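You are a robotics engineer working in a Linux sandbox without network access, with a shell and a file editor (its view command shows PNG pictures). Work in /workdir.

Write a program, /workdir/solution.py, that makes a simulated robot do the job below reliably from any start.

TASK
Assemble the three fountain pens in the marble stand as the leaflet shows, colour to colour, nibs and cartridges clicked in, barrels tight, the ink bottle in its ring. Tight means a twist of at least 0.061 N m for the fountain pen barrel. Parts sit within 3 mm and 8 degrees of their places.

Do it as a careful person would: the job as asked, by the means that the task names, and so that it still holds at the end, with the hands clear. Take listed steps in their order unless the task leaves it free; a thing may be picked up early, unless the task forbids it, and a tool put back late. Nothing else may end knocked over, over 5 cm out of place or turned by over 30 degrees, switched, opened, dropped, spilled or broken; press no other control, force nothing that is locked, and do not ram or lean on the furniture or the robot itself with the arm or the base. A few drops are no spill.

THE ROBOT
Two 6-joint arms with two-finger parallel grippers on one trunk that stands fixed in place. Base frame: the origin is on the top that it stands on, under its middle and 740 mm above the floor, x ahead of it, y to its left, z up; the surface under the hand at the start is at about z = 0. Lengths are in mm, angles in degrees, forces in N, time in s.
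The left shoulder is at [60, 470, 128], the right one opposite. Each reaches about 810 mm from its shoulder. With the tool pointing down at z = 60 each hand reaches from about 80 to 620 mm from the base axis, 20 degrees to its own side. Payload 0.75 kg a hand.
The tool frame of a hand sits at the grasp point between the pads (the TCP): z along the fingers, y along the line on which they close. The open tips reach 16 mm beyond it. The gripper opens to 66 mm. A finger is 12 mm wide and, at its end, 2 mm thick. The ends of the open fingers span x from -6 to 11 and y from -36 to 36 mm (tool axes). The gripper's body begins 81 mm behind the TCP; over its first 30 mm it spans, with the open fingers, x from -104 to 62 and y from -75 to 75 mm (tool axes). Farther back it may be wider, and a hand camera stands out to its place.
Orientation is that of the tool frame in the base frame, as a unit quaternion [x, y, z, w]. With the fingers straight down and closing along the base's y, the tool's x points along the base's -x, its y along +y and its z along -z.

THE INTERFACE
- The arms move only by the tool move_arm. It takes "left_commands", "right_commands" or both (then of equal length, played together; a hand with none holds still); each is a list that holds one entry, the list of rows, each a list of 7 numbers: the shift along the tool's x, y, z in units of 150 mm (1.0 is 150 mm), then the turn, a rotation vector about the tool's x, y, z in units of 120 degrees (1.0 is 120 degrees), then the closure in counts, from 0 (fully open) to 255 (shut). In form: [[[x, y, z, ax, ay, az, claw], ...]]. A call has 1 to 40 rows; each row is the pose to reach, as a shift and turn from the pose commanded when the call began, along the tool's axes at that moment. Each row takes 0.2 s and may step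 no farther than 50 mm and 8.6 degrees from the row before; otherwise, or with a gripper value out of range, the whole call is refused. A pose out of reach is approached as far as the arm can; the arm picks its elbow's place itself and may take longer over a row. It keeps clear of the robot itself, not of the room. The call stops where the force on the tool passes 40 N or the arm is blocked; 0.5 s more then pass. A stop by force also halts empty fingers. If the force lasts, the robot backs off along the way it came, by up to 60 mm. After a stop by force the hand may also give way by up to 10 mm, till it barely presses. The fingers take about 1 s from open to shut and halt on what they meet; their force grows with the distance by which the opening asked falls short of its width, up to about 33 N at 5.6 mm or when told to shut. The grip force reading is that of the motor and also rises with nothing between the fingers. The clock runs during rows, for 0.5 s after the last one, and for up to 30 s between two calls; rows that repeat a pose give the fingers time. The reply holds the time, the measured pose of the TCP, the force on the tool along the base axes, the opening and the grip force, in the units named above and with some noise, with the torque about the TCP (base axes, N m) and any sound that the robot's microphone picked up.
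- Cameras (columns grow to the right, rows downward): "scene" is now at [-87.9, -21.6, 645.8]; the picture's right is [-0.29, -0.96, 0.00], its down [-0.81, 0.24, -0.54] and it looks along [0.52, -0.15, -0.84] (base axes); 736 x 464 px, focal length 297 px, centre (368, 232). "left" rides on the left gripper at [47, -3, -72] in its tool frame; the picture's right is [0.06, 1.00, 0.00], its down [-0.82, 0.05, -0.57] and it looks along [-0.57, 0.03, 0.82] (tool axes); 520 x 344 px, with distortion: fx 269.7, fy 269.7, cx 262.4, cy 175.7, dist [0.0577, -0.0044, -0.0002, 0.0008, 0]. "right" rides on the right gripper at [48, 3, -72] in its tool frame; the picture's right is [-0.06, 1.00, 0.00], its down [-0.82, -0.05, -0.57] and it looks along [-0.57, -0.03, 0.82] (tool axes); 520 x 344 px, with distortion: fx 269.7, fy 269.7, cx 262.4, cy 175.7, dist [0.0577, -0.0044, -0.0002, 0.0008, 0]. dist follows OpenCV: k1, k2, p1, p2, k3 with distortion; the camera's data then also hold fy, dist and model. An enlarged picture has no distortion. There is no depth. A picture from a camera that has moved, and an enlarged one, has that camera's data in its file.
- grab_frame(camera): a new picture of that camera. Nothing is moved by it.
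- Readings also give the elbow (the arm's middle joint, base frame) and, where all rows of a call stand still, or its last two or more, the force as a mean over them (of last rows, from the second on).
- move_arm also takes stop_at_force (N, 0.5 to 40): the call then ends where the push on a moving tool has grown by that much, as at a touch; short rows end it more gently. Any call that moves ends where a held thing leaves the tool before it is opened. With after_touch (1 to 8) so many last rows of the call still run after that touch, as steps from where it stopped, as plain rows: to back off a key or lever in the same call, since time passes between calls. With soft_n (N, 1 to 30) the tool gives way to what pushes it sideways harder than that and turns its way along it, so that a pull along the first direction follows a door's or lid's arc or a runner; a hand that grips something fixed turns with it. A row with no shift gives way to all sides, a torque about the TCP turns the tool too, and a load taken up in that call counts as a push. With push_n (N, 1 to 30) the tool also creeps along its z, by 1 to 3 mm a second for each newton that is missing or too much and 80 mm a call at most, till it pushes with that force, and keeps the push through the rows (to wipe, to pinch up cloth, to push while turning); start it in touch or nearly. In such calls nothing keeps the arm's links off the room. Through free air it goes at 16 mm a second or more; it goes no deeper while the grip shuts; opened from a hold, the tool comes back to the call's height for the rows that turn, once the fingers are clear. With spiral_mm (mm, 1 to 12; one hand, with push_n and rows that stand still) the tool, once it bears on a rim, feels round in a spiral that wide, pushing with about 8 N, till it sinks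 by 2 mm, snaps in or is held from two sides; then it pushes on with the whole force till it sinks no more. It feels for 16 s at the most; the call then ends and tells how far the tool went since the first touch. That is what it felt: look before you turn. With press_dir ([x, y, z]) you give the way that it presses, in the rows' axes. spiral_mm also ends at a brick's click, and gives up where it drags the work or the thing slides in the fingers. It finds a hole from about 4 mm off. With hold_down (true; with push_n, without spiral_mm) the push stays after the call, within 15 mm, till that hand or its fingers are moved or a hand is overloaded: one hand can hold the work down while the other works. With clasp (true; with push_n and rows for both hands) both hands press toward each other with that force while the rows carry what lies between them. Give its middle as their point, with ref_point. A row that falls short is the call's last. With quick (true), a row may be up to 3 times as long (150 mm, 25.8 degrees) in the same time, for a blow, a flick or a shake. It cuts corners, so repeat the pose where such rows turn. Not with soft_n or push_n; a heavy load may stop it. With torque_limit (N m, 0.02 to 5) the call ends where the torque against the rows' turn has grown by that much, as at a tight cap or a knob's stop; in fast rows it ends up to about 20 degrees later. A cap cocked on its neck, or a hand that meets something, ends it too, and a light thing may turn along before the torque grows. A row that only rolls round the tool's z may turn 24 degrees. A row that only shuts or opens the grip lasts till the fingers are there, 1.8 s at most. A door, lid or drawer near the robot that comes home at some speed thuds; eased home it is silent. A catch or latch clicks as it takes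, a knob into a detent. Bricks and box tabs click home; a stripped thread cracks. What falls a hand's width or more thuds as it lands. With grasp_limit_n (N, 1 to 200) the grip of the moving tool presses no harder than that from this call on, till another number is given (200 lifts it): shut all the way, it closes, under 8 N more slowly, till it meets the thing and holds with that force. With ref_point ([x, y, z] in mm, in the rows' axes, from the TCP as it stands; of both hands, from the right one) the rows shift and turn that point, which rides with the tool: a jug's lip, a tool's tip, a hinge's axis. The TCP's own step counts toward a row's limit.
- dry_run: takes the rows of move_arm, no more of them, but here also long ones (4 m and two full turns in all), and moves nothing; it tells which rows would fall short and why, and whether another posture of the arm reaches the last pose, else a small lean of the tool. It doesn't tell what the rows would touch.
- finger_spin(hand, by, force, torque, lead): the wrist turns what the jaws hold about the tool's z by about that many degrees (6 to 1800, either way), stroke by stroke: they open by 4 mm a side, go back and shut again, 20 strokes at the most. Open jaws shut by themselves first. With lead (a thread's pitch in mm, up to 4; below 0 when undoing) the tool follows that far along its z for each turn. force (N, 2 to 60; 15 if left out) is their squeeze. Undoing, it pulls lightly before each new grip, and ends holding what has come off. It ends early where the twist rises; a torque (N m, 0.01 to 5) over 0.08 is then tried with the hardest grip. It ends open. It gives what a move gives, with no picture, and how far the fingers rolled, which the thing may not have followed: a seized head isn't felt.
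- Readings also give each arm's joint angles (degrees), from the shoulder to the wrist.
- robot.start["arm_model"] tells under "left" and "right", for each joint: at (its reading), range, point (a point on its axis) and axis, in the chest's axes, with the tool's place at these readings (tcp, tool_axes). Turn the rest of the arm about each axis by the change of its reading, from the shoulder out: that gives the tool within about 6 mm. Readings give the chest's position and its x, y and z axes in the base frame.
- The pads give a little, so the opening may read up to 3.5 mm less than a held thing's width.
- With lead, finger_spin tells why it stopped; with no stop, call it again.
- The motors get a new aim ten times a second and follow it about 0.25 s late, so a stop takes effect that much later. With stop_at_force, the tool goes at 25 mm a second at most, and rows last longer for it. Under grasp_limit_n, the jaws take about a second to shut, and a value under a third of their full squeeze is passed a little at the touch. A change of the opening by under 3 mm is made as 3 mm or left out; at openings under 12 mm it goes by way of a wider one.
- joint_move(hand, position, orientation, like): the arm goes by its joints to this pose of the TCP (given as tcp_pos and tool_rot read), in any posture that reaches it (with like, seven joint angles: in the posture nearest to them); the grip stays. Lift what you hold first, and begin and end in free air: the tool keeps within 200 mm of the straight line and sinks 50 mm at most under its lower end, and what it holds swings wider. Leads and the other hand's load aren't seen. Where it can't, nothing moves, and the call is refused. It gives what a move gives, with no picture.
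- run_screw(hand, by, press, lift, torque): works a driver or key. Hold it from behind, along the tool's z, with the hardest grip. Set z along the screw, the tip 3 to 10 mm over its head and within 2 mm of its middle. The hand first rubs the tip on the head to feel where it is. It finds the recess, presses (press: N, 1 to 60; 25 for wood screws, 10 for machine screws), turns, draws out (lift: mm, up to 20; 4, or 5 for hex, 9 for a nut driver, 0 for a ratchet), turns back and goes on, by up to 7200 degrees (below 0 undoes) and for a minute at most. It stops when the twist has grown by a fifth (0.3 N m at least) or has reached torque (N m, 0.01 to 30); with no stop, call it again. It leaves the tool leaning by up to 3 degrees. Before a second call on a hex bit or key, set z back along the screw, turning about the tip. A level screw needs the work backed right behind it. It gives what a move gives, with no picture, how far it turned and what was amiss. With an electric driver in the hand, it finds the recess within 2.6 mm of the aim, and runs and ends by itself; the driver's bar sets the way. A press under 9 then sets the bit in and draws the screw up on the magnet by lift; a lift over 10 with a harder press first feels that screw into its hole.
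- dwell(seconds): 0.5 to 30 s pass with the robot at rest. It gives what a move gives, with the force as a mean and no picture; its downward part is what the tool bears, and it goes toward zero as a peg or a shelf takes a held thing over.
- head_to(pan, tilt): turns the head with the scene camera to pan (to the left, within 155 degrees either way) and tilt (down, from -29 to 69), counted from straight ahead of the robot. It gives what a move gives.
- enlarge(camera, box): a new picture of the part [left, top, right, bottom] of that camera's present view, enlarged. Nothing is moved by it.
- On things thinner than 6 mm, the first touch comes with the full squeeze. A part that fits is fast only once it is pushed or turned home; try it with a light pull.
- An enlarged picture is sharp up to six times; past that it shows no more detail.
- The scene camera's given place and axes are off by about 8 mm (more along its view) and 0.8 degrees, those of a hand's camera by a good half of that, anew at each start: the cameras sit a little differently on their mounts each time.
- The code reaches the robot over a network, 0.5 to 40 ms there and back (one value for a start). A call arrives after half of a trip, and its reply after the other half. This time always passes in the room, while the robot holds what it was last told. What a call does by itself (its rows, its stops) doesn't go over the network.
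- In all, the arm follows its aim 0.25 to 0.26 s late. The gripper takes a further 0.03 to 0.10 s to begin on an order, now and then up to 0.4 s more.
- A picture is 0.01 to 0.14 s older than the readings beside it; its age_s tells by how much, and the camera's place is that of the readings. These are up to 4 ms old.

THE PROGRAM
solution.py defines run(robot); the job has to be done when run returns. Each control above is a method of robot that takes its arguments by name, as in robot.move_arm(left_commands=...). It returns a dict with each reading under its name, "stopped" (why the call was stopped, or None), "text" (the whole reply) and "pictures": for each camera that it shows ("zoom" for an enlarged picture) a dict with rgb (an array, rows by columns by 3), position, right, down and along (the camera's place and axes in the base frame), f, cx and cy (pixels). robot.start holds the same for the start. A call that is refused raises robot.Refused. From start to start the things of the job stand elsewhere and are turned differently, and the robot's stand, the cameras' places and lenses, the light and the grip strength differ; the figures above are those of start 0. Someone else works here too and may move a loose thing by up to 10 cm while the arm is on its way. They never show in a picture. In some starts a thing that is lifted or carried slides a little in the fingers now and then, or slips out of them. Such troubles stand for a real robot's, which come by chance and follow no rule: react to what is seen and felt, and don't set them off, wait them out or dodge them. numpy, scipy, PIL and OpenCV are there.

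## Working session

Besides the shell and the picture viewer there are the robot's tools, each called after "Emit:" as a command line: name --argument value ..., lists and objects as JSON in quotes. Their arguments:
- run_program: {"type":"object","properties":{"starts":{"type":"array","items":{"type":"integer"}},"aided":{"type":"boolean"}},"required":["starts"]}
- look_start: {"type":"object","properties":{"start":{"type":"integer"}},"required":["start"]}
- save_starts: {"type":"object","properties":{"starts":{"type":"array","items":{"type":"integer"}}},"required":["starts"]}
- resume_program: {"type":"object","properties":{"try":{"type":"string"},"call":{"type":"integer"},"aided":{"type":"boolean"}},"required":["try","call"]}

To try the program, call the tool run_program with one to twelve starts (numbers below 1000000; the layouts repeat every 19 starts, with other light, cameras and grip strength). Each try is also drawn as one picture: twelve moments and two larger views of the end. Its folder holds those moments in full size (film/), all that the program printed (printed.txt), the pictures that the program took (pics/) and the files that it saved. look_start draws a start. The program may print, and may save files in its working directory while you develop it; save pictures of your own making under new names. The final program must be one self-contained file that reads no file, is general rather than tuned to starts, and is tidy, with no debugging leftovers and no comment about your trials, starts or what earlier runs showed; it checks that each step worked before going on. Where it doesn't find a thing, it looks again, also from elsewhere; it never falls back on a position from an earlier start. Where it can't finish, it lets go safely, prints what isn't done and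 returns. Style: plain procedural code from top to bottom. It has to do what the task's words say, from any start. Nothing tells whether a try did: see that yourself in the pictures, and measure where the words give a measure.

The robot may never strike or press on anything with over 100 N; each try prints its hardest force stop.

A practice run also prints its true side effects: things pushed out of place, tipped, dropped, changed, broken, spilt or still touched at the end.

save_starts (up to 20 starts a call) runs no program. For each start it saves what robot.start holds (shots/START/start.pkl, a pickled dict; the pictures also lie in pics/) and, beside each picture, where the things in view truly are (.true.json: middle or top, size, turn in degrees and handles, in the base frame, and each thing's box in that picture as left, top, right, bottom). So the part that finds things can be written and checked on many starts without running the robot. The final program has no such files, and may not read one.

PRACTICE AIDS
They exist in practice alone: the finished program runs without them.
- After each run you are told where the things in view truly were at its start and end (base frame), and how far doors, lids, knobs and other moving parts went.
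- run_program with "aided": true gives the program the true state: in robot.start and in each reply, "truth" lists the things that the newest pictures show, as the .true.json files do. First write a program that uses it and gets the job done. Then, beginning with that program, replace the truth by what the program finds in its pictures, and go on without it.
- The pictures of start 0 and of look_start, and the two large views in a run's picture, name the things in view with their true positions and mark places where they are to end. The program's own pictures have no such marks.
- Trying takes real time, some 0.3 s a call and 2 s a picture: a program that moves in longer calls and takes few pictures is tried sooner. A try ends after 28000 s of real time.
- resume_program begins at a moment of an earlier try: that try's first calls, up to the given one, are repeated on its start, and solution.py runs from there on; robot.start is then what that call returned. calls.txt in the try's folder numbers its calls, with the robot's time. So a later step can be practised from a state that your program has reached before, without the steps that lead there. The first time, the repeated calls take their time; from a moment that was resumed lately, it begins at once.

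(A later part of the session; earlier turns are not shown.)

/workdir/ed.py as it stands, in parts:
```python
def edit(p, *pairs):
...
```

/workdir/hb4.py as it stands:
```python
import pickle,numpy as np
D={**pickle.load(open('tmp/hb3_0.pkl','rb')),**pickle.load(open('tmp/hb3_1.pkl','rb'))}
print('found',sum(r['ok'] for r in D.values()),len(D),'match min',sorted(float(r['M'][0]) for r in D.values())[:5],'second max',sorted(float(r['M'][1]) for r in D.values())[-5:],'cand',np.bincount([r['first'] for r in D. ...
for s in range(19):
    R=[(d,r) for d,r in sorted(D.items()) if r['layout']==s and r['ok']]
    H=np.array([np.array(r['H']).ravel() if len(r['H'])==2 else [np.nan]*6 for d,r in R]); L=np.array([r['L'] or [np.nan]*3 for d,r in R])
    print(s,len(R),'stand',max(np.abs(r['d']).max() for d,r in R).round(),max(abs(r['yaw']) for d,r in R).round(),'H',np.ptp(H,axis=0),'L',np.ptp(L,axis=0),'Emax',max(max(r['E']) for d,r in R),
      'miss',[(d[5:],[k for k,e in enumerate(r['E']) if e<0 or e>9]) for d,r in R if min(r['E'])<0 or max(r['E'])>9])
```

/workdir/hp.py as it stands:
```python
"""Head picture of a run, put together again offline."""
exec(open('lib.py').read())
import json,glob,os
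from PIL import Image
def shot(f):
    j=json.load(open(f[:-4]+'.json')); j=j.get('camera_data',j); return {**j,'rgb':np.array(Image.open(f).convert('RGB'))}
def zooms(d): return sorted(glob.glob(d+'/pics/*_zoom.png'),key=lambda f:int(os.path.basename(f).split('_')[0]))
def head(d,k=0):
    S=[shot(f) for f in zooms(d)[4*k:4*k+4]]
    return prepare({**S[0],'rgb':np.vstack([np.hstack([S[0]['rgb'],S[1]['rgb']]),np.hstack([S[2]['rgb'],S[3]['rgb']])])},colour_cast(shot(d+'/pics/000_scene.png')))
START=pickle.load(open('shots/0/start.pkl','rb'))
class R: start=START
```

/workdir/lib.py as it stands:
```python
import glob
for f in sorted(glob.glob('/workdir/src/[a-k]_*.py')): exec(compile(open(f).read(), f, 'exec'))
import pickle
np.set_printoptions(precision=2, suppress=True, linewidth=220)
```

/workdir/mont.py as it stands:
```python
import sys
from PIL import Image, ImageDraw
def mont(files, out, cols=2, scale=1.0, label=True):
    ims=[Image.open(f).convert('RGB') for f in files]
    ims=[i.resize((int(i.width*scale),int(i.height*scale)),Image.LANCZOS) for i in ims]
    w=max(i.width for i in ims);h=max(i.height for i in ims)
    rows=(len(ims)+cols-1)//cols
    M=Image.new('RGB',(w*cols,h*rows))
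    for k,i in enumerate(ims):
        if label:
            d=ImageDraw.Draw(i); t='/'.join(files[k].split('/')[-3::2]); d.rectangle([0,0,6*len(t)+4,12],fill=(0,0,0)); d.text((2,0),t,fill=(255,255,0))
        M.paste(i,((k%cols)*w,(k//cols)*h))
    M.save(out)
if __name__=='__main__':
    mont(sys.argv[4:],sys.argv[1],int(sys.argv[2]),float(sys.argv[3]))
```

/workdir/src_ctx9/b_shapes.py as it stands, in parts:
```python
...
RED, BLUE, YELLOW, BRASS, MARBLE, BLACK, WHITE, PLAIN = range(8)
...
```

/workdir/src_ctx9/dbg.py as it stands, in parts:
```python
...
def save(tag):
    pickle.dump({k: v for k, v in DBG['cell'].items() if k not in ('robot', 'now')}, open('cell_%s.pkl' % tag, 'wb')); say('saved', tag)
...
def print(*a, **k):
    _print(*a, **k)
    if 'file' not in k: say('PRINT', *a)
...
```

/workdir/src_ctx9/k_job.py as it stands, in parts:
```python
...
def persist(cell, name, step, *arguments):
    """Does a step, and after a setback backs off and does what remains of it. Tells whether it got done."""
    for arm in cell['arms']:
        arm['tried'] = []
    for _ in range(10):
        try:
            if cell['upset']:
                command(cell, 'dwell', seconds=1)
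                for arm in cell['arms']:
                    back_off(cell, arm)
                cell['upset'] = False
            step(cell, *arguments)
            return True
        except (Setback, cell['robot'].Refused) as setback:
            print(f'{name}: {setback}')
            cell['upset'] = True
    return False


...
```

```bash
cd /workdir; grep -n "=== red nib" -A45 runs/045_start146/trace.txt | grep -v creep | cut -c1-150; grep -n "#19 " -B6 -A8 runs/045_start124/trace.txt | cut -c1-150; d=runs/045_start146; python3 mont.py tmp/m.png 3 0.9 $d/fit_038.jpg $d/fit_039.jpg $d/fit_043.jpg $d/fit_003.jpg runs/045_start124/fit_019.jpg runs/045_start124/fit_071.jpg
```

```text
61:[170] === red nib t=336 real 528
62-[170]   plan_grasp right around 225 tilt 54 cost 5.1
63-[175]   look #29 red nib m0.74 L148 moved [-6.1  2.7 -3.2] lean [0.3 0.1] yaw 0.0 
64-[175]   plan_grasp right around 225 tilt 54 cost 5.1
65-[179]   look #30 red nib m0.72 L149 moved [ 0.3  0.1 -0. ] lean [0.4 0.2] yaw -0.1 
67-[187]   side_view off [0. 0. 4.] worth 176
68-[190]   look #31 red cap m0.90 L141 moved [-1.7  0.3 -1.4] lean [0.5 0.3] yaw 0.3 
69-[191]   load #32 m0.89 tip moved [ 0.4 -0.3 -0.2] turn [ 0.2 -0.1  0.2] 
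71-[211]   lower [-0.1  3.   2.2  1.2  0.1  0.4] F [-2.4  0.6 12.6] w 14.2 g 31
72-[212]     heard: snap
73-[212]   push 8 N [-2.4 -2.7  0.4 -0.4  2.2 -1.7] F [ 3.1  5.6 19.8] w 14.2 g 31
74-[217]   look #33 red nib m0.57 L148 moved [ 0.2  2.4 -0.1] lean [2.4 1. ] yaw -0.2 
75-[217] saved blue_nib
76-[217] === blue nib t=421 real 623
77-[217]   plan_grasp left around 30 tilt 54 cost 5.8
78-[225]   look #34 blue nib m0.79 L148 moved [ 9.1 -8.4  6.6] lean [-0.  -0.3] yaw 0.0 
79-[225]   plan_grasp left around 90 tilt 54 cost 5.3
80-[229]   look #35 blue nib m0.82 L148 moved [ 0.4 -0.7 -0.4] lean [0.1 0.2] yaw 0.1 
82-[237]   side_view off [0. 0. 4.] worth 162
83-[239]   look #36 blue cap m0.89 L118 moved [-3.1 -0.9  0.8] lean [-0.2 -0.6] yaw -1.1 
84-[240]   load #37 m0.91 tip moved [-0.8  0.  -0.7] turn [-0.  -0.1  0. ] 
86-[260]   lower [ 1.4 -1.6  0.4 -0.6 -0.2  0.4] F [  2.7 -12.6   6.4] w 14.2 g 31
87-[261]     heard: snap
88-[261]   push 8 N [ 1.   5.3 -1.   3.  -2.8 -1.1] F [-1.5 -1.4 16.1] w 14.2 g 31
89-[266]   look #38 blue nib m0.48 L141 moved [-0.4 -3.3  1. ] lean [-3.5 -0.8] yaw -0.1 
90-[266] saved yellow_nib
91-[266] === yellow nib t=518 real 717
92-[266]   plan_grasp right around 225 tilt 54 cost 6.4
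93-[273]   look #39 yellow nib m0.72 L148 moved [-9.2  8.6 -6.3] lean [0.3 0. ] yaw 0.0 
94-[273]   plan_grasp right around 270 tilt 54 cost 6.1
95-[279]   look #40 yellow nib m0.79 L148 moved [ 0.6 -0.5 -0.3] lean [0.4 0.3] yaw -0.1 
97-[287]   side_view off [0. 0. 4.] worth 184
98-[289]   look #41 yellow cap m0.86 L137 moved [-0.7 -0.8 -1.5] lean [-0.1  0.4] yaw -0.1 
99-[290]   load #42 m0.89 tip moved [ 0.  -0.1 -0.2] turn [ 0.  -0.2 -0. ] 
101-[310]   lower [ 1.7  2.1  1.7  0.7 -0.5 -0.1] F [ 0.2  0.5 16.2] w 14.2 g 31
102-[311]     heard: snap
103-[311]   push 8 N [-1.1 -2.5 -0.7 -1.5 -0.6  1.4] F [-6.7  2.5 21.4] w 14.2 g 31
104-[316]   look #43 yellow nib m0.55 L149 moved [-1.6  1.1  0.8] lean [-1.5  0.5] yaw -0.3 
105-[316] saved red_cartridge
106-[316] === red cartridge t=621 real 783
33-[100]   creep left 2.4: 1.4,0.7,0 -0.4,2.0,-0 -0.6,0.1,-1 -0.4,-0.7,-0 -0.7,-0.9,0 -0.7,-0.3,-1 -0.4,-0.3,-4 0.0,-0.9,3 -0.0,-0.5,2 0.0,-0.5,-1 0.0
34-[100]   lower [ 0.2  0.3 -0.6 -0.1 -0.1  0.2] F [ 3.1 -2.8 13.1] w 15.4 g 31
35-[104]   look #16 blue cap m0.89 L168 moved [ 0.1 -1.2  1.1] lean [0.  0.1] yaw -0.0 
36-[104] saved yellow_cap
37-[104] === yellow cap t=188 real 326
38-[104]   plan_grasp right around 30 tilt 0 cost 0.5
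39:[121]   look #19 stand m0.41 L1238 moved [-5.8  7.5 -1.2] lean [0.3 1.5] yaw 1.8 
40-[121]     misses [0.3]
41-[123]   look #20 stand m0.91 L1044 moved [-0.4  0.5 -1.2] lean [-0. -0.] yaw -0.1 
42-[123]     misses [0.9 0.9]
43-[126]   look #21 stand m0.86 L1194 moved [ 0.7 -0.5  1.1] lean [-0.1  0.2] yaw -0.2 
44-[126]     misses [1.2 1.1 1.1]
45-[128]   look #22 stand m0.84 L1115 moved [-0.3 -1.1 -0.4] lean [-0.3  0.6] yaw -0.0 
46-[128]     misses [1.1 1.1 1.3 2. ]
47-[128]   calibrate right error [ -0.5  -0.3  -0.3   0.4  -0.6   1.3  -0.1 -11.7  -3.5] mount [-1.1 -2.2 -4.2 -0.2 -0.  -0.4]
```

View /workdir/tmp/m.png

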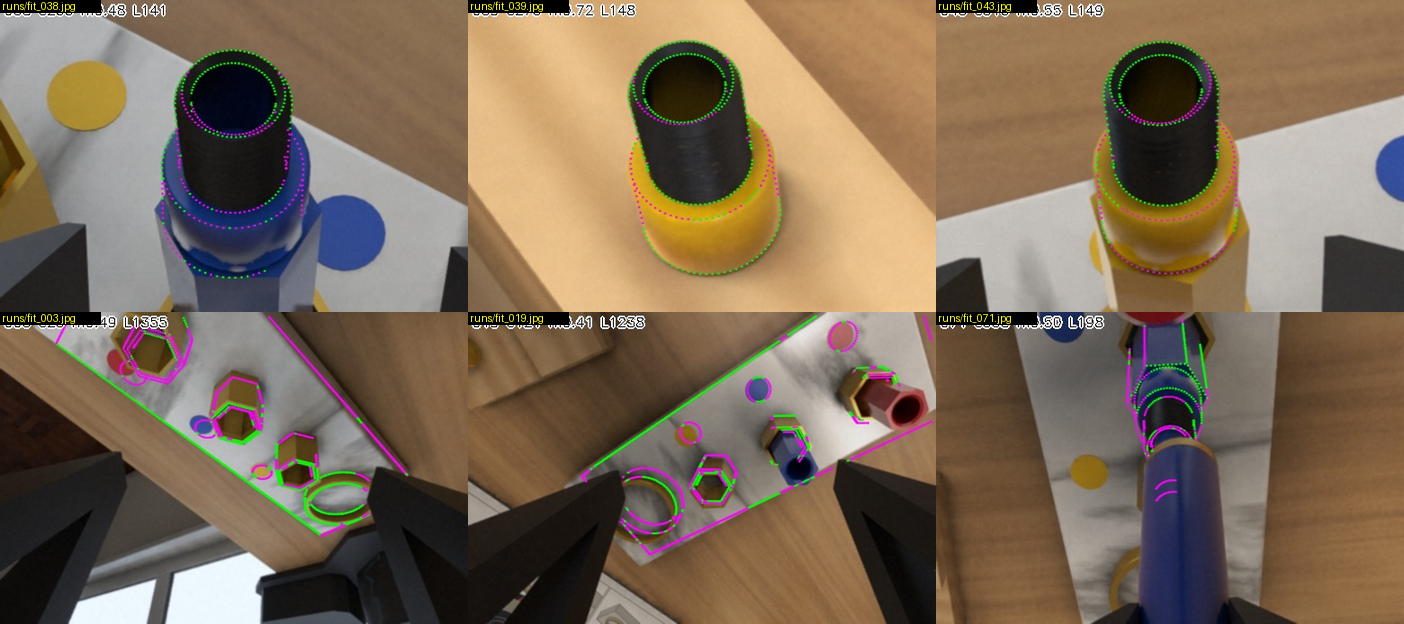

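```bash
cd /workdir; cat > tmp/v.py <<'E'
exec(open('hp.py').read())
p=head('runs/045_start135'); im=np.clip(p['rgb'],0,255).astype(np.uint8); print(im.shape)
Image.fromarray(im[:330,300:850]).resize((1375,825),Image.BICUBIC).save('tmp/m.png')
E
python3 tmp/v.py; ls runs/00[1-5]*/pics | head -40
```

```text
(928, 1472, 3)
runs/001_start0/pics:
000_left.json
000_left.png
000_right.json
000_right.png
000_scene.json
000_scene.png
001_zoom.json
001_zoom.png
002_zoom.json
002_zoom.png
003_zoom.json
003_zoom.png
004_zoom.json
004_zoom.png
005_zoom.json
005_zoom.png
006_zoom.json
006_zoom.png
007_zoom.json
007_zoom.png
008_zoom.json
008_zoom.png
009_zoom.json
009_zoom.png
010_zoom.json
010_zoom.png
011_zoom.json
011_zoom.png

runs/003_start0/pics:
000_left.json
000_left.png
000_right.json
000_right.png
000_scene.json
000_scene.png
008_right.json
008_right.png
009_zoom.json
```

View /workdir/tmp/m.png

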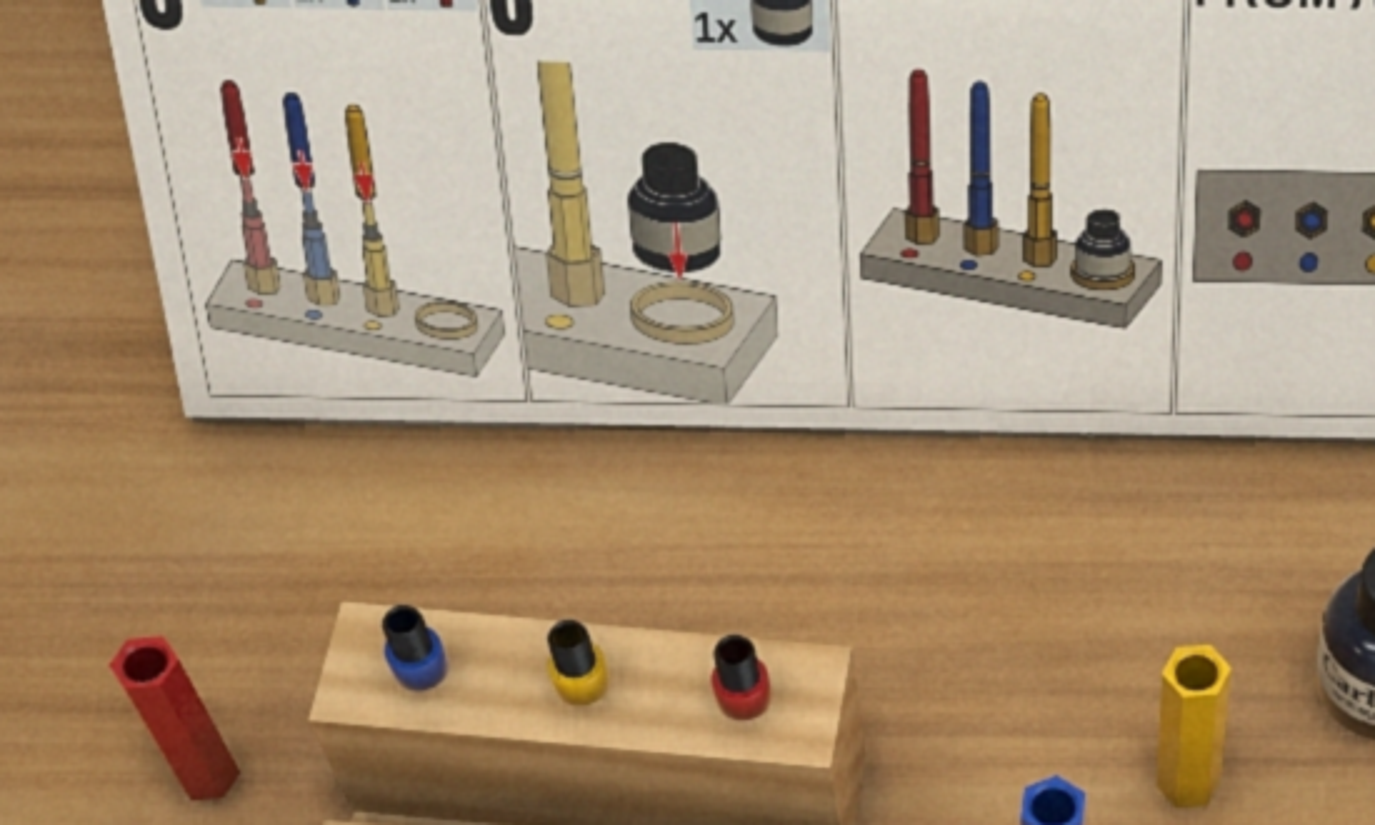

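```bash
cd /workdir
cat > tmp/e.py <<'E'
from ed import edit
edit('src/k_job.py',("except (Setback, cell['robot'].Refused) as setback:","except (Setback, cell['robot'].Refused, np.linalg.LinAlgError, cv2.error) as setback:"))
E
PYTHONPATH=. python3 tmp/e.py; echo "{'stop': True, 'seed': 5, 'creep': 0.2, 'drop': {'cap': .12, 'nib': .15, 'cartridge': .15, 'barrel': .15, 'bottle': .3}}" > conf.txt; ./build.sh dbg.py
```

```text
(no output)
```

Emit:
run_program --starts '[57,58,59,60,61,63,65,66]' --aided true

```text
start 57: the program ran to its end; ended at 2143 s after 1022 calls; force stops 0; side effects: none; picture: runs/046_start57/film.png
truly, at the start (base frame, mm): marble pen stand middle [226.0, -106.0, 24.0], turned 169.0 degrees; fountain pen cap middle [418.0, 46.0, 29.0], turned -61.0 degrees; fountain pen cap middle [136.0, 99.0, 29.0], turned -67.0 degrees; fountain pen cap middle [102.0, 194.0, 29.0], turned -6.0 degrees; ink bottle middle [392.0, -366.0, 27.0], turned -49.0 degrees; nib section middle [404.0, 182.0, 44.0], turned 109.0 degrees; ink cartridge middle [119.0, -323.0, 37.0], turned 105.0 degrees; fountain pen barrel middle [163.0, -265.0, 57.0], turned 105.0 degrees; nib section middle [374.0, 266.0, 44.0], turned 109.0 degrees; ink cartridge middle [108.0, -279.0, 37.0], turned 105.0 degrees; fountain pen barrel middle [174.0, -308.0, 57.0], turned 105.0 degrees; nib section middle [389.0, 224.0, 44.0], turned 109.0 degrees; ink cartridge middle [96.0, -236.0, 37.0], turned 105.0 degrees; fountain pen barrel middle [151.0, -221.0, 57.0], turned 105.0 degrees; nib holder middle [361.0, 214.0, 27.0], turned -71.0 degrees; fountain pen leaflet middle [581.0, -112.0, 133.0], turned -87.0 degrees
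truly, at the end (base frame, mm): marble pen stand middle [226.0, -106.0, 24.0], turned 169.0 degrees; fountain pen cap middle [304.0, -126.0, 53.0], turned -135.0 degrees; fountain pen cap middle [253.0, -117.0, 53.0], turned 45.0 degrees; fountain pen cap middle [202.0, -107.0, 53.0], turned -135.0 degrees; ink bottle middle [145.0, -90.0, 51.0], turned -150.0 degrees; fountain pen barrel middle [304.0, -126.0, 131.0], turned 104.0 degrees; nib section middle [253.0, -117.0, 72.0], turned -3.0 degrees; fountain pen barrel middle [253.0, -117.0, 131.0], turned -177.0 degrees; fountain pen barrel middle [202.0, -107.0, 131.0], turned -31.0 degrees; letter block middle [247.0, 465.0, 21.0], turned -90.0 degrees; letter block middle [247.0, 515.0, 21.0], turned -90.0 degrees; letter block middle [313.0, 515.0, 21.0], turned -90.0 degrees; blue type tray middle [280.0, 490.0, 6.0], turned -90.0 degrees; thumb nut middle [405.0, 540.0, 7.0], turned 90.0 degrees; cartridge holder middle [137.0, -272.0, 16.0], turned -75.0 degrees; header stamp block middle [265.0, 720.0, 32.0], turned -90.0 degrees
blue cap: dropped on purpose
blue nib: dropped on purpose
blue nib: the blue cap is not where it was
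The three pens and the bottle are in the stand.

start 58: the program ran to its end; ended at 1512 s after 852 calls; force stops 0; side effects: none; picture: runs/046_start58/film.png
truly, at the start (base frame, mm): marble pen stand middle [294.0, -30.0, 24.0], turned -89.0 degrees; fountain pen cap middle [152.0, 173.0, 29.0], turned -117.0 degrees; fountain pen cap middle [168.0, -119.0, 29.0], turned -53.0 degrees; fountain pen cap middle [83.0, 0.0, 29.0], turned 92.0 degrees; ink bottle middle [430.0, -2.0, 27.0], turned -28.0 degrees; nib section middle [323.0, 185.0, 44.0], turned 80.0 degrees; ink cartridge middle [86.0, -274.0, 37.0], turned 85.0 degrees; fountain pen barrel middle [147.0, -235.0, 57.0], turned 85.0 degrees; nib section middle [339.0, 274.0, 44.0], turned 80.0 degrees; ink cartridge middle [90.0, -229.0, 37.0], turned 85.0 degrees; fountain pen barrel middle [143.0, -280.0, 57.0], turned 85.0 degrees; nib section middle [331.0, 229.0, 44.0], turned 80.0 degrees; ink cartridge middle [94.0, -185.0, 37.0], turned 85.0 degrees; fountain pen barrel middle [151.0, -190.0, 57.0], turned 85.0 degrees; letter block middle [313.0, 515.0, 21.0], turned -90.0 degrees; thumb nut middle [405.0, 540.0, 7.0], turned 90.0 degrees
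truly, at the end (base frame, mm): marble pen stand middle [294.0, -30.0, 24.0], turned -89.0 degrees; fountain pen cap middle [298.0, 50.0, 53.0], turned 146.0 degrees; fountain pen cap middle [299.0, -2.0, 53.0], turned -153.0 degrees; fountain pen cap middle [300.0, -54.0, 53.0], turned 27.0 degrees; ink bottle middle [295.0, -112.0, 51.0], turned -12.0 degrees; fountain pen barrel middle [298.0, 50.0, 131.0], turned -160.0 degrees; fountain pen barrel middle [299.0, -2.0, 131.0], turned -7.0 degrees; fountain pen barrel middle [300.0, -54.0, 131.0], turned 52.0 degrees; letter block middle [247.0, 465.0, 21.0], turned -90.0 degrees; letter block middle [247.0, 515.0, 21.0], turned -90.0 degrees; letter block middle [313.0, 515.0, 21.0], turned -90.0 degrees; blue type tray middle [280.0, 490.0, 6.0], turned -90.0 degrees; thumb nut middle [405.0, 540.0, 7.0], turned 90.0 degrees; header stamp block middle [265.0, 720.0, 32.0], turned -90.0 degrees; nib holder middle [301.0, 235.0, 27.0], turned -100.0 degrees; cartridge holder middle [120.0, -232.0, 16.0], turned -95.0 degrees
red cartridge: dropped on purpose
The three pens and the bottle are in the stand.

start 59: the program ran to its end; ended at 1471 s after 807 calls; force stops 0; side effects: none; picture: runs/046_start59/film.png
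truly, at the start (base frame, mm): marble pen stand middle [157.0, -54.0, 24.0], turned -90.0 degrees; fountain pen cap middle [306.0, 256.0, 29.0], turned 126.0 degrees; fountain pen cap middle [262.0, 6.0, 29.0], turned 84.0 degrees; fountain pen cap middle [305.0, -33.0, 29.0], turned -174.0 degrees; ink bottle middle [342.0, -93.0, 27.0], turned -5.0 degrees; nib section middle [298.0, 91.0, 44.0], turned 84.0 degrees; fountain pen barrel middle [208.0, -282.0, 57.0], turned 113.0 degrees; nib section middle [308.0, 181.0, 44.0], turned 84.0 degrees; fountain pen barrel middle [225.0, -323.0, 57.0], turned 113.0 degrees; nib section middle [303.0, 136.0, 44.0], turned 84.0 degrees; fountain pen barrel middle [191.0, -240.0, 57.0], turned 113.0 degrees; letter block middle [313.0, 515.0, 21.0], turned -90.0 degrees; thumb nut middle [405.0, 540.0, 7.0], turned 90.0 degrees; blue type tray middle [280.0, 490.0, 6.0], turned -90.0 degrees; letter block middle [247.0, 465.0, 21.0], turned -90.0 degrees; letter block middle [247.0, 515.0, 21.0], turned -90.0 degrees
truly, at the end (base frame, mm): marble pen stand middle [157.0, -54.0, 24.0], turned -90.0 degrees; fountain pen cap middle [163.0, 26.0, 53.0], turned 26.0 degrees; fountain pen cap middle [163.0, -26.0, 53.0], turned -35.0 degrees; fountain pen cap middle [163.0, -78.0, 53.0], turned 85.0 degrees; ink bottle middle [158.0, -135.0, 51.0], turned 153.0 degrees; fountain pen barrel middle [163.0, 26.0, 131.0], turned 18.0 degrees; fountain pen barrel middle [163.0, -26.0, 131.0], turned 16.0 degrees; fountain pen barrel middle [163.0, -78.0, 131.0], turned 18.0 degrees; letter block middle [247.0, 465.0, 21.0], turned -90.0 degrees; letter block middle [247.0, 515.0, 21.0], turned -90.0 degrees; letter block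 middle [313.0, 515.0, 21.0], turned -90.0 degrees; blue type tray middle [280.0, 490.0, 6.0], turned -90.0 degrees; thumb nut middle [405.0, 540.0, 7.0], turned 90.0 degrees; cartridge holder middle [184.0, -293.0, 16.0], turned -67.0 degrees; header stamp block middle [265.0, 720.0, 32.0], turned -90.0 degrees; clamp frame middle [370.0, 720.0, 18.0], turned -90.0 degrees
bottle: dropped on purpose
The three pens and the bottle are in the stand.

start 60: the program ran to its end; ended at 1570 s after 823 calls; force stops 0; side effects: none; picture: runs/046_start60/film.png
truly, at the start (base frame, mm): marble pen stand middle [317.0, -51.0, 24.0], turned 116.0 degrees; fountain pen cap middle [126.0, -17.0, 29.0], turned 93.0 degrees; fountain pen cap middle [107.0, -77.0, 29.0], turned -153.0 degrees; fountain pen cap middle [197.0, 18.0, 29.0], turned -129.0 degrees; ink bottle middle [363.0, -310.0, 27.0], turned 50.0 degrees; nib section middle [183.0, 155.0, 44.0], turned 96.0 degrees; ink cartridge middle [225.0, -310.0, 37.0], turned 90.0 degrees; fountain pen barrel middle [282.0, -265.0, 57.0], turned 90.0 degrees; nib section middle [174.0, 245.0, 44.0], turned 96.0 degrees; ink cartridge middle [225.0, -265.0, 37.0], turned 90.0 degrees; fountain pen barrel middle [282.0, -310.0, 57.0], turned 90.0 degrees; nib section middle [179.0, 200.0, 44.0], turned 96.0 degrees; ink cartridge middle [225.0, -220.0, 37.0], turned 90.0 degrees; fountain pen barrel middle [282.0, -220.0, 57.0], turned 90.0 degrees; letter block middle [313.0, 515.0, 21.0], turned -90.0 degrees; thumb nut middle [405.0, 540.0, 7.0], turned 90.0 degrees
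truly, at the end (base frame, mm): marble pen stand middle [317.0, -51.0, 24.0], turned 116.0 degrees; fountain pen cap middle [346.0, -126.0, 53.0], turned -129.0 degrees; fountain pen cap middle [324.0, -79.0, 53.0], turned -69.0 degrees; fountain pen cap middle [301.0, -32.0, 53.0], turned -9.0 degrees; ink bottle middle [280.0, 23.0, 51.0], turned -45.0 degrees; fountain pen barrel middle [346.0, -126.0, 131.0], turned -159.0 degrees; fountain pen barrel middle [324.0, -79.0, 131.0], turned -112.0 degrees; fountain pen barrel middle [301.0, -32.0, 131.0], turned 140.0 degrees; letter block middle [247.0, 465.0, 21.0], turned -90.0 degrees; letter block middle [247.0, 515.0, 21.0], turned -90.0 degrees; letter block middle [313.0, 515.0, 21.0], turned -90.0 degrees; blue type tray middle [280.0, 490.0, 6.0], turned -90.0 degrees; thumb nut middle [405.0, 540.0, 7.0], turned 90.0 degrees; cartridge holder middle [255.0, -265.0, 16.0], turned -90.0 degrees; header stamp block middle [265.0, 720.0, 32.0], turned -90.0 degrees; clamp frame middle [370.0, 720.0, 18.0], turned -90.0 degrees
blue barrel: dropped on purpose
The three pens and the bottle are in the stand.

start 61: the program ran to its end; ended at 1744 s after 961 calls; force stops 0; side effects: none; picture: runs/046_start61/film.png
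truly, at the start (base frame, mm): marble pen stand middle [249.0, -50.0, 24.0], turned -76.0 degrees; fountain pen cap middle [420.0, 187.0, 29.0], turned 98.0 degrees; fountain pen cap middle [374.0, -113.0, 29.0], turned 140.0 degrees; fountain pen cap middle [327.0, 163.0, 29.0], turned -118.0 degrees; ink bottle middle [82.0, -39.0, 27.0], turned -5.0 degrees; nib section middle [184.0, 138.0, 44.0], turned 85.0 degrees; ink cartridge middle [266.0, -309.0, 37.0], turned 74.0 degrees; fountain pen barrel middle [333.0, -281.0, 57.0], turned 74.0 degrees; nib section middle [193.0, 228.0, 44.0], turned 85.0 degrees; ink cartridge middle [278.0, -265.0, 37.0], turned 74.0 degrees; fountain pen barrel middle [321.0, -324.0, 57.0], turned 74.0 degrees; nib section middle [188.0, 183.0, 44.0], turned 85.0 degrees; ink cartridge middle [290.0, -222.0, 37.0], turned 74.0 degrees; fountain pen barrel middle [345.0, -238.0, 57.0], turned 74.0 degrees; nib holder middle [159.0, 186.0, 27.0], turned -95.0 degrees; fountain pen leaflet middle [570.0, -110.0, 133.0], turned -89.0 degrees
truly, at the end (base frame, mm): marble pen stand middle [249.0, -50.0, 24.0], turned -76.0 degrees; fountain pen cap middle [236.0, 29.0, 53.0], turned -12.0 degrees; fountain pen cap middle [248.0, -22.0, 53.0], turned 101.0 degrees; fountain pen cap middle [260.0, -72.0, 53.0], turned 164.0 degrees; ink bottle middle [269.0, -129.0, 51.0], turned -5.0 degrees; fountain pen barrel middle [236.0, 29.0, 131.0], turned 32.0 degrees; fountain pen barrel middle [248.0, -22.0, 131.0], turned 1.0 degrees; fountain pen barrel middle [260.0, -72.0, 131.0], turned 165.0 degrees; letter block middle [247.0, 465.0, 21.0], turned -90.0 degrees; letter block middle [247.0, 515.0, 21.0], turned -90.0 degrees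; letter block middle [313.0, 515.0, 21.0], turned -90.0 degrees; blue type tray middle [280.0, 490.0, 6.0], turned -90.0 degrees; thumb nut middle [405.0, 540.0, 7.0], turned 90.0 degrees; cartridge holder middle [306.0, -275.0, 16.0], turned -106.0 degrees; header stamp block middle [265.0, 720.0, 32.0], turned -90.0 degrees; nib holder middle [159.0, 186.0, 27.0], turned -95.0 degrees
blue cartridge: dropped on purpose
yellow barrel: dropped on purpose
yellow barrel: it has to be taken anew
bottle: dropped on purpose
The three pens and the bottle are in the stand.

start 63: the program ran to its end; ended at 3907 s after 1306 calls; force stops 0; side effects: none; picture: runs/046_start63/film.png
truly, at the start (base frame, mm): marble pen stand middle [320.0, -11.0, 24.0], turned 26.0 degrees; fountain pen cap middle [93.0, -14.0, 29.0], turned 170.0 degrees; fountain pen cap middle [167.0, 142.0, 29.0], turned 51.0 degrees; fountain pen cap middle [104.0, 174.0, 29.0], turned 157.0 degrees; ink bottle middle [216.0, -159.0, 27.0], turned -53.0 degrees; nib section middle [363.0, 172.0, 44.0], turned 70.0 degrees; ink cartridge middle [224.0, -359.0, 37.0], turned 100.0 degrees; fountain pen barrel middle [272.0, -305.0, 57.0], turned 100.0 degrees; nib section middle [393.0, 256.0, 44.0], turned 70.0 degrees; ink cartridge middle [216.0, -315.0, 37.0], turned 100.0 degrees; fountain pen barrel middle [280.0, -350.0, 57.0], turned 100.0 degrees; nib section middle [378.0, 214.0, 44.0], turned 70.0 degrees; ink cartridge middle [209.0, -271.0, 37.0], turned 100.0 degrees; fountain pen barrel middle [265.0, -261.0, 57.0], turned 100.0 degrees; letter block middle [313.0, 515.0, 21.0], turned -90.0 degrees; thumb nut middle [405.0, 540.0, 7.0], turned 90.0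 degrees
truly, at the end (base frame, mm): marble pen stand middle [320.0, -11.0, 24.0], turned 26.0 degrees; fountain pen cap middle [245.0, -41.0, 53.0], turned -154.0 degrees; fountain pen cap middle [293.0, -18.0, 53.0], turned 86.0 degrees; fountain pen cap middle [338.0, 5.0, 53.0], turned 26.0 degrees; ink bottle middle [216.0, -159.0, 27.0], turned -53.0 degrees; nib section middle [271.0, -27.0, 54.0], turned -31.0 degrees; ink cartridge middle [224.0, -359.0, 37.0], turned 100.0 degrees; fountain pen barrel middle [272.0, -305.0, 57.0], turned 100.0 degrees; nib section middle [393.0, 256.0, 44.0], turned 70.0 degrees; ink cartridge middle [216.0, -315.0, 37.0], turned 100.0 degrees; fountain pen barrel middle [280.0, -350.0, 57.0], turned 100.0 degrees; nib section middle [378.0, 214.0, 44.0], turned 70.0 degrees; ink cartridge middle [209.0, -271.0, 37.0], turned 100.0 degrees; fountain pen barrel middle [265.0, -261.0, 57.0], turned 100.0 degrees; letter block middle [247.0, 465.0, 21.0], turned -90.0 degrees; letter block middle [247.0, 515.0, 21.0], turned -90.0 degrees
red cap: dropped on purpose
yellow cap: dropped on purpose
yellow cap: it has to be taken anew
red nib: dropped on purpose
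red nib: the red nib is nowhere to be seen
red nib: the red nib is nowhere to be seen
red nib: the red nib is nowhere to be seen
red nib: the red nib is nowhere to be seen
red nib: the red nib is nowhere to be seen
red nib: the red nib is nowhere to be seen
red nib: the red nib is nowhere to be seen
red nib: the red nib is nowhere to be seen
red nib: the red nib is nowhere to be seen
  try: _run(Spy(robot))
         ~~~~^^^^^^^^^^^^
  File "solution.py", line 1658, in run
    elif not persist(cell, name_of(part), assemble, part):
             ~~~~~~~^^^^^^^^^^^^^^^^^^^^^^^^^^^^^^^^^^^^^
  File "solution.py", line 1745, in persist
    if not r and CONF.get('stop'): raise SystemError('gave up')
                                   ^^^^^^^^^^^^^^^^^^^^^^^^^^^^
SystemError: gave up

start 65: the program ran to its end; ended at 1662 s after 621 calls; force stops 0; side effects: none; picture: runs/046_start65/film.png
truly, at the start (base frame, mm): marble pen stand middle [200.0, 41.0, 24.0], turned -175.0 degrees; fountain pen cap middle [156.0, -115.0, 29.0], turned 96.0 degrees; fountain pen cap middle [330.0, 142.0, 29.0], turned 47.0 degrees; fountain pen cap middle [254.0, -96.0, 29.0], turned 135.0 degrees; ink bottle middle [384.0, -103.0, 27.0], turned 16.0 degrees; nib section middle [257.0, 152.0, 44.0], turned 99.0 degrees; ink cartridge middle [328.0, -289.0, 37.0], turned 125.0 degrees; fountain pen barrel middle [348.0, -220.0, 57.0], turned 125.0 degrees; nib section middle [243.0, 241.0, 44.0], turned 99.0 degrees; ink cartridge middle [302.0, -252.0, 37.0], turned 125.0 degrees; fountain pen barrel middle [374.0, -256.0, 57.0], turned 125.0 degrees; nib section middle [250.0, 196.0, 44.0], turned 99.0 degrees; ink cartridge middle [276.0, -216.0, 37.0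], turned 125.0 degrees; fountain pen barrel middle [322.0, -183.0, 57.0], turned 125.0 degrees; nib holder middle [220.0, 192.0, 27.0], turned -81.0 degrees; cartridge holder middle [326.0, -235.0, 16.0], turned -55.0 degrees
truly, at the end (base frame, mm): marble pen stand middle [200.0, 41.0, 24.0], turned -175.0 degrees; fountain pen cap middle [280.0, 42.0, 53.0], turned 5.0 degrees; fountain pen cap middle [228.0, 38.0, 53.0], turned -115.0 degrees; fountain pen cap middle [176.0, 34.0, 53.0], turned -55.0 degrees; ink bottle middle [384.0, -103.0, 27.0], turned 16.0 degrees; nib section middle [277.0, 106.0, 44.0], turned -101.0 degrees; ink cartridge middle [328.0, -289.0, 37.0], turned 125.0 degrees; fountain pen barrel middle [348.0, -220.0, 57.0], turned 125.0 degrees; nib section middle [243.0, 241.0, 44.0], turned 99.0 degrees; ink cartridge middle [302.0, -252.0, 37.0], turned 125.0 degrees; fountain pen barrel middle [374.0, -256.0, 57.0], turned 125.0 degrees; nib section middle [250.0, 197.0, 44.0], turned 99.0 degrees; ink cartridge middle [276.0, -216.0, 37.0], turned 125.0 degrees; fountain pen barrel middle [322.0, -183.0, 57.0], turned 125.0 degrees; nib holder middle [221.0, 192.0, 27.0], turned -81.0 degrees; fountain pen leaflet middle [592.0, 4.0, 133.0], turned -81.0 degrees
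red cap: dropped on purpose
red nib: dropped on purpose
red nib: the fingers cannot get at it
red nib: the fingers cannot get at it
red nib: the fingers cannot get at it
red nib: the fingers cannot get at it
red nib: the fingers cannot get at it
red nib: the fingers cannot get at it
red nib: the fingers cannot get at it
red nib: the fingers cannot get at it
red nib: the fingers cannot get at it
  try: _run(Spy(robot))
         ~~~~^^^^^^^^^^^^
  File "solution.py", line 1658, in run
    elif not persist(cell, name_of(part), assemble, part):
             ~~~~~~~^^^^^^^^^^^^^^^^^^^^^^^^^^^^^^^^^^^^^
  File "solution.py", line 1745, in persist
    if not r and CONF.get('stop'): raise SystemError('gave up')
                                   ^^^^^^^^^^^^^^^^^^^^^^^^^^^^
SystemError: gave up

start 66: the program ran to its end; ended at 1377 s after 839 calls; force stops 0; side effects: none; picture: runs/046_start66/film.png
truly, at the start (base frame, mm): marble pen stand middle [308.0, -1.0, 24.0], turned -179.0 degrees; fountain pen cap middle [416.0, 278.0, 29.0], turned 144.0 degrees; fountain pen cap middle [394.0, -100.0, 29.0], turned -80.0 degrees; fountain pen cap middle [366.0, 73.0, 29.0], turned -4.0 degrees; ink bottle middle [129.0, -71.0, 27.0], turned 171.0 degrees; nib section middle [189.0, 159.0, 44.0], turned 110.0 degrees; ink cartridge middle [282.0, -235.0, 37.0], turned 106.0 degrees; fountain pen barrel middle [324.0, -177.0, 57.0], turned 106.0 degrees; nib section middle [159.0, 243.0, 44.0], turned 110.0 degrees; ink cartridge middle [269.0, -192.0, 37.0], turned 106.0 degrees; fountain pen barrel middle [336.0, -220.0, 57.0], turned 106.0 degrees; nib section middle [174.0, 201.0, 44.0], turned 110.0 degrees; ink cartridge middle [257.0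, -149.0, 37.0], turned 106.0 degrees; fountain pen barrel middle [312.0, -133.0, 57.0], turned 106.0 degrees; cartridge holder middle [298.0, -184.0, 16.0], turned -74.0 degrees; nib holder middle [146.0, 191.0, 27.0], turned -70.0 degrees
truly, at the end (base frame, mm): marble pen stand middle [308.0, -1.0, 24.0], turned -179.0 degrees; fountain pen cap middle [284.0, -7.0, 53.0], turned 177.0 degrees; ink bottle middle [225.0, -2.0, 51.0], turned 33.0 degrees; fountain pen barrel middle [388.0, -5.0, 131.0], turned 76.0 degrees; ink cartridge middle [336.0, -6.0, 111.0], turned -60.0 degrees; fountain pen barrel middle [336.0, -6.0, 131.0], turned 118.0 degrees; ink cartridge middle [284.0, -7.0, 111.0], turned -77.0 degrees; fountain pen barrel middle [284.0, -7.0, 131.0], turned -47.0 degrees; letter block middle [247.0, 465.0, 21.0], turned -90.0 degrees; letter block middle [247.0, 515.0, 21.0], turned -90.0 degrees; letter block middle [313.0, 515.0, 21.0], turned -90.0 degrees; blue type tray middle [280.0, 490.0, 6.0], turned -90.0 degrees; thumb nut middle [405.0, 540.0, 7.0], turned 90.0 degrees; header stamp block middle [265.0, 720.0, 32.0], turned -90.0 degrees; clamp frame middle [370.0, 720.0, 18.0], turned -90.0 degrees; nib holder middle [146.0, 192.0, 27.0], turned -70.0 degrees
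The three pens and the bottle are in the stand.
```

```bash
cd /workdir; grep -n "DROP" -A22 runs/046_start63/trace.txt | tail -24 | cut -c1-220; echo; grep -n "DROP red nib" -A26 runs/046_start65/trace.txt | cut -c1-220; ls runs/046_start63/search*jpg | sort -t_ -k3 -n | head -5;  ls runs/046_start65/search*jpg runs/046_start65/fit* | tail -22
```

```text
--
127:[354] DROP red nib ('travel', 0.9980930776387676) at [262.1 -48.2 101.4]
128-[356] PRINT red nib: dropped on purpose
129-[363] saved again_363
130-[370]   sightings 2s 0.64 [315.2 481.6  44. ] up | 0.48 [ 244.8 -287.5   72. ] up | 0.45 [ 261.1 -301.7   44. ] up |
131-[370]   truth ([271.0, -27.0, 54.0], 22, -31.0)
132-[370]   sightings 115s 0.72 [310.3 -37.1  39.7] head 180 | 0.69 [289.9 -37.8  39.7] head 0 | 0.64 [294.6 -48.8  25.8] head -75 |
133-[370]   truth ([271.0, -27.0, 54.0], 22, -31.0)
134-[376]   sightings 2s 0.67 [ 225.2 -332.7   44. ] up | 0.65 [292.2 -39.2  44. ] up | 0.49 [ 288.3 -261.9   72. ] up |
135-[376]   truth ([271.0, -27.0, 54.0], 22, -31.0)
136-[376]   sightings 72s 0.87 [301.4 -74.2  25.8] head 150 | 0.87 [303.1 -70.7  25.8] head 165 | 0.70 [283.7 -56.4  25.8] head -59 |
137-[376]   truth ([271.0, -27.0, 54.0], 22, -31.0)
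138-[382]   look #47 red nib m0.19 L44 moved [0. 0. 0.] lean [-39.1  22.6] yaw 0.0 est-true [ 30.4 -47.2 -28.2] tilt 22
139-[388]   sightings 0s 0.59 [292.7 -37.   44. ] up |
140-[388]   truth ([271.0, -27.0, 54.0], 22, -31.0)
141-[388]   sightings 43s 0.92 [291.9 -40.6  39.7] head 0 | 0.72 [294.9 -43.8  25.8] head -14 | 0.69 [296.2 -43.5  31.8] head -14 |
142-[388]   truth ([271.0, -27.0, 54.0], 22, -31.0)
143-[394]   look #49 red nib m0.00 L0 moved [0. 0. 0.] lean [57.3  0. ] yaw 0.0 est-true [ 20.9 -13.6 -14.3] tilt 22
144-[403]   sightings 1s 0.67 [499.8  71.2  44. ] up | 0.60 [267.1 -33.5  72. ] up | 0.46 [ 257.1 -283.9   44. ] up |
145-[403]   truth ([271.0, -27.0, 54.0], 22, -31.0)
146-[403]   sightings 54s 0.56 [258.6 -78.7  25.8] head -14 | 0.53 [289.1 -36.8  39.7] head 0 | 0.50 [326.4  -4.   31.8] head -90 |
147-[403]   truth ([271.0, -27.0, 54.0], 22, -31.0)
148-[410]   sightings 0s 0.84 [287.1 -29.9  44. ] up | 0.75 [290.6 -41.   72. ] up |
149-[410]   truth ([271.0, -27.0, 54.0], 22, -31.0)

78:[228] DROP red nib ('travel', 0.1212525630708923) at [257.8 134.4  71. ]
79-[230] PRINT red nib: dropped on purpose
80-[237] saved again_237
81-[244]   sightings 1s 0.64 [226.3 482.3  44. ] up | 0.55 [262.8  82.7  44. ] up | 0.44 [ 319.9 -215.    44. ] up |
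82-[244]   truth ([277.0, 106.0, 44.0], 119, -101.0)
83-[244]   sightings 95s 1.39 [281.8  98.9  25.8] head -59 | 0.90 [282.5  78.8  25.8] head 59 | 0.90 [282.4  96.2  25.8] head -120 |
84-[244]   truth ([277.0, 106.0, 44.0], 119, -101.0)
85-[250]   look #34 red nib m0.19 L148 moved [-9.7 -5.7 21.6] lean [ 20.5 -46.7] yaw 0.1 est-true [-3.7 -8.6 -1.8] tilt 119
86-[256]   sightings 1s 0.40 [265.5  82.1  44. ] up |
87-[256]   truth ([277.0, 106.0, 44.0], 119, -101.0)
88-[256]   sightings 59s 1.35 [283.1  99.9  25.8] head -59 | 1.06 [279.7 100.1  31.7] head -90 | 0.73 [284.4  76.4  25.8] head 119 |
89-[256]   truth ([277.0, 106.0, 44.0], 119, -101.0)
90-[262]   look #36 red nib m0.56 L34 moved [-12.8  -0.2  18.1] lean [ 20.1 -44.5] yaw -0.1 est-true [-5.3 -3.2 -3.1] tilt 119
91-[262] PRINT red nib: the fingers cannot get at it
92-[269] saved again_269
93-[276]   sightings 1s 0.65 [226.3 482.3  44. ] up | 0.56 [262.8  82.7  44. ] up | 0.46 [269.5  34.1  72. ] up |
94-[276]   truth ([277.0, 106.0, 44.0], 119, -101.0)
95-[276]   sightings 70s 1.38 [281.8  98.9  25.8] head -59 | 0.91 [282.5  78.8  25.8] head 59 | 0.89 [282.4  96.2  25.8] head -120 |
96-[276]   truth ([277.0, 106.0, 44.0], 119, -101.0)
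97-[283]   look #38 red nib m0.41 L129 moved [-12.6  -2.4  21. ] lean [ 20.6 -45.9] yaw 0.1 est-true [-6.6 -5.8 -1.6] tilt 119
98-[283] PRINT red nib: the fingers cannot get at it
99-[290] saved again_290
100-[298]   sightings 1s 0.64 [226.3 482.3  44. ] up | 0.56 [262.8  82.7  44. ] up | 0.45 [ 319.9 -215.    44. ] up |
101-[298]   truth ([277.0, 106.0, 44.0], 119, -101.0)
102-[298]   sightings 89s 1.39 [281.8  98.9  25.8] head -59 | 0.92 [282.5  78.8  25.8] head 59 | 0.91 [278.3  98.   31.8] head -90 |
103-[298]   truth ([277.0, 106.0, 44.0], 119, -101.0)
104-[304]   look #40 red nib m0.21 L148 moved [-10.   -5.7  21.7] lean [ 20.5 -46.7] yaw 0.0 est-true [-4.  -8.5 -1.6] tilt 119
runs/046_start63/search_65.jpg
runs/046_start63/search_69.jpg
runs/046_start63/search_81.jpg
runs/046_start63/search_87.jpg
runs/046_start63/search_93.jpg
runs/046_start65/search_365.jpg
runs/046_start65/search_379.jpg
runs/046_start65/search_385.jpg
runs/046_start65/search_400.jpg
runs/046_start65/search_412.jpg
runs/046_start65/search_427.jpg
runs/046_start65/search_439.jpg
runs/046_start65/search_448.jpg
runs/046_start65/search_454.jpg
runs/046_start65/search_470.jpg
runs/046_start65/search_477.jpg
runs/046_start65/search_485.jpg
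runs/046_start65/search_498.jpg
runs/046_start65/search_519.jpg
runs/046_start65/search_539.jpg
runs/046_start65/search_561.jpg
runs/046_start65/search_573.jpg
runs/046_start65/search_580.jpg
runs/046_start65/search_586.jpg
runs/046_start65/search_593.jpg
runs/046_start65/search_615.jpg
runs/046_start65/search_62.jpg
```

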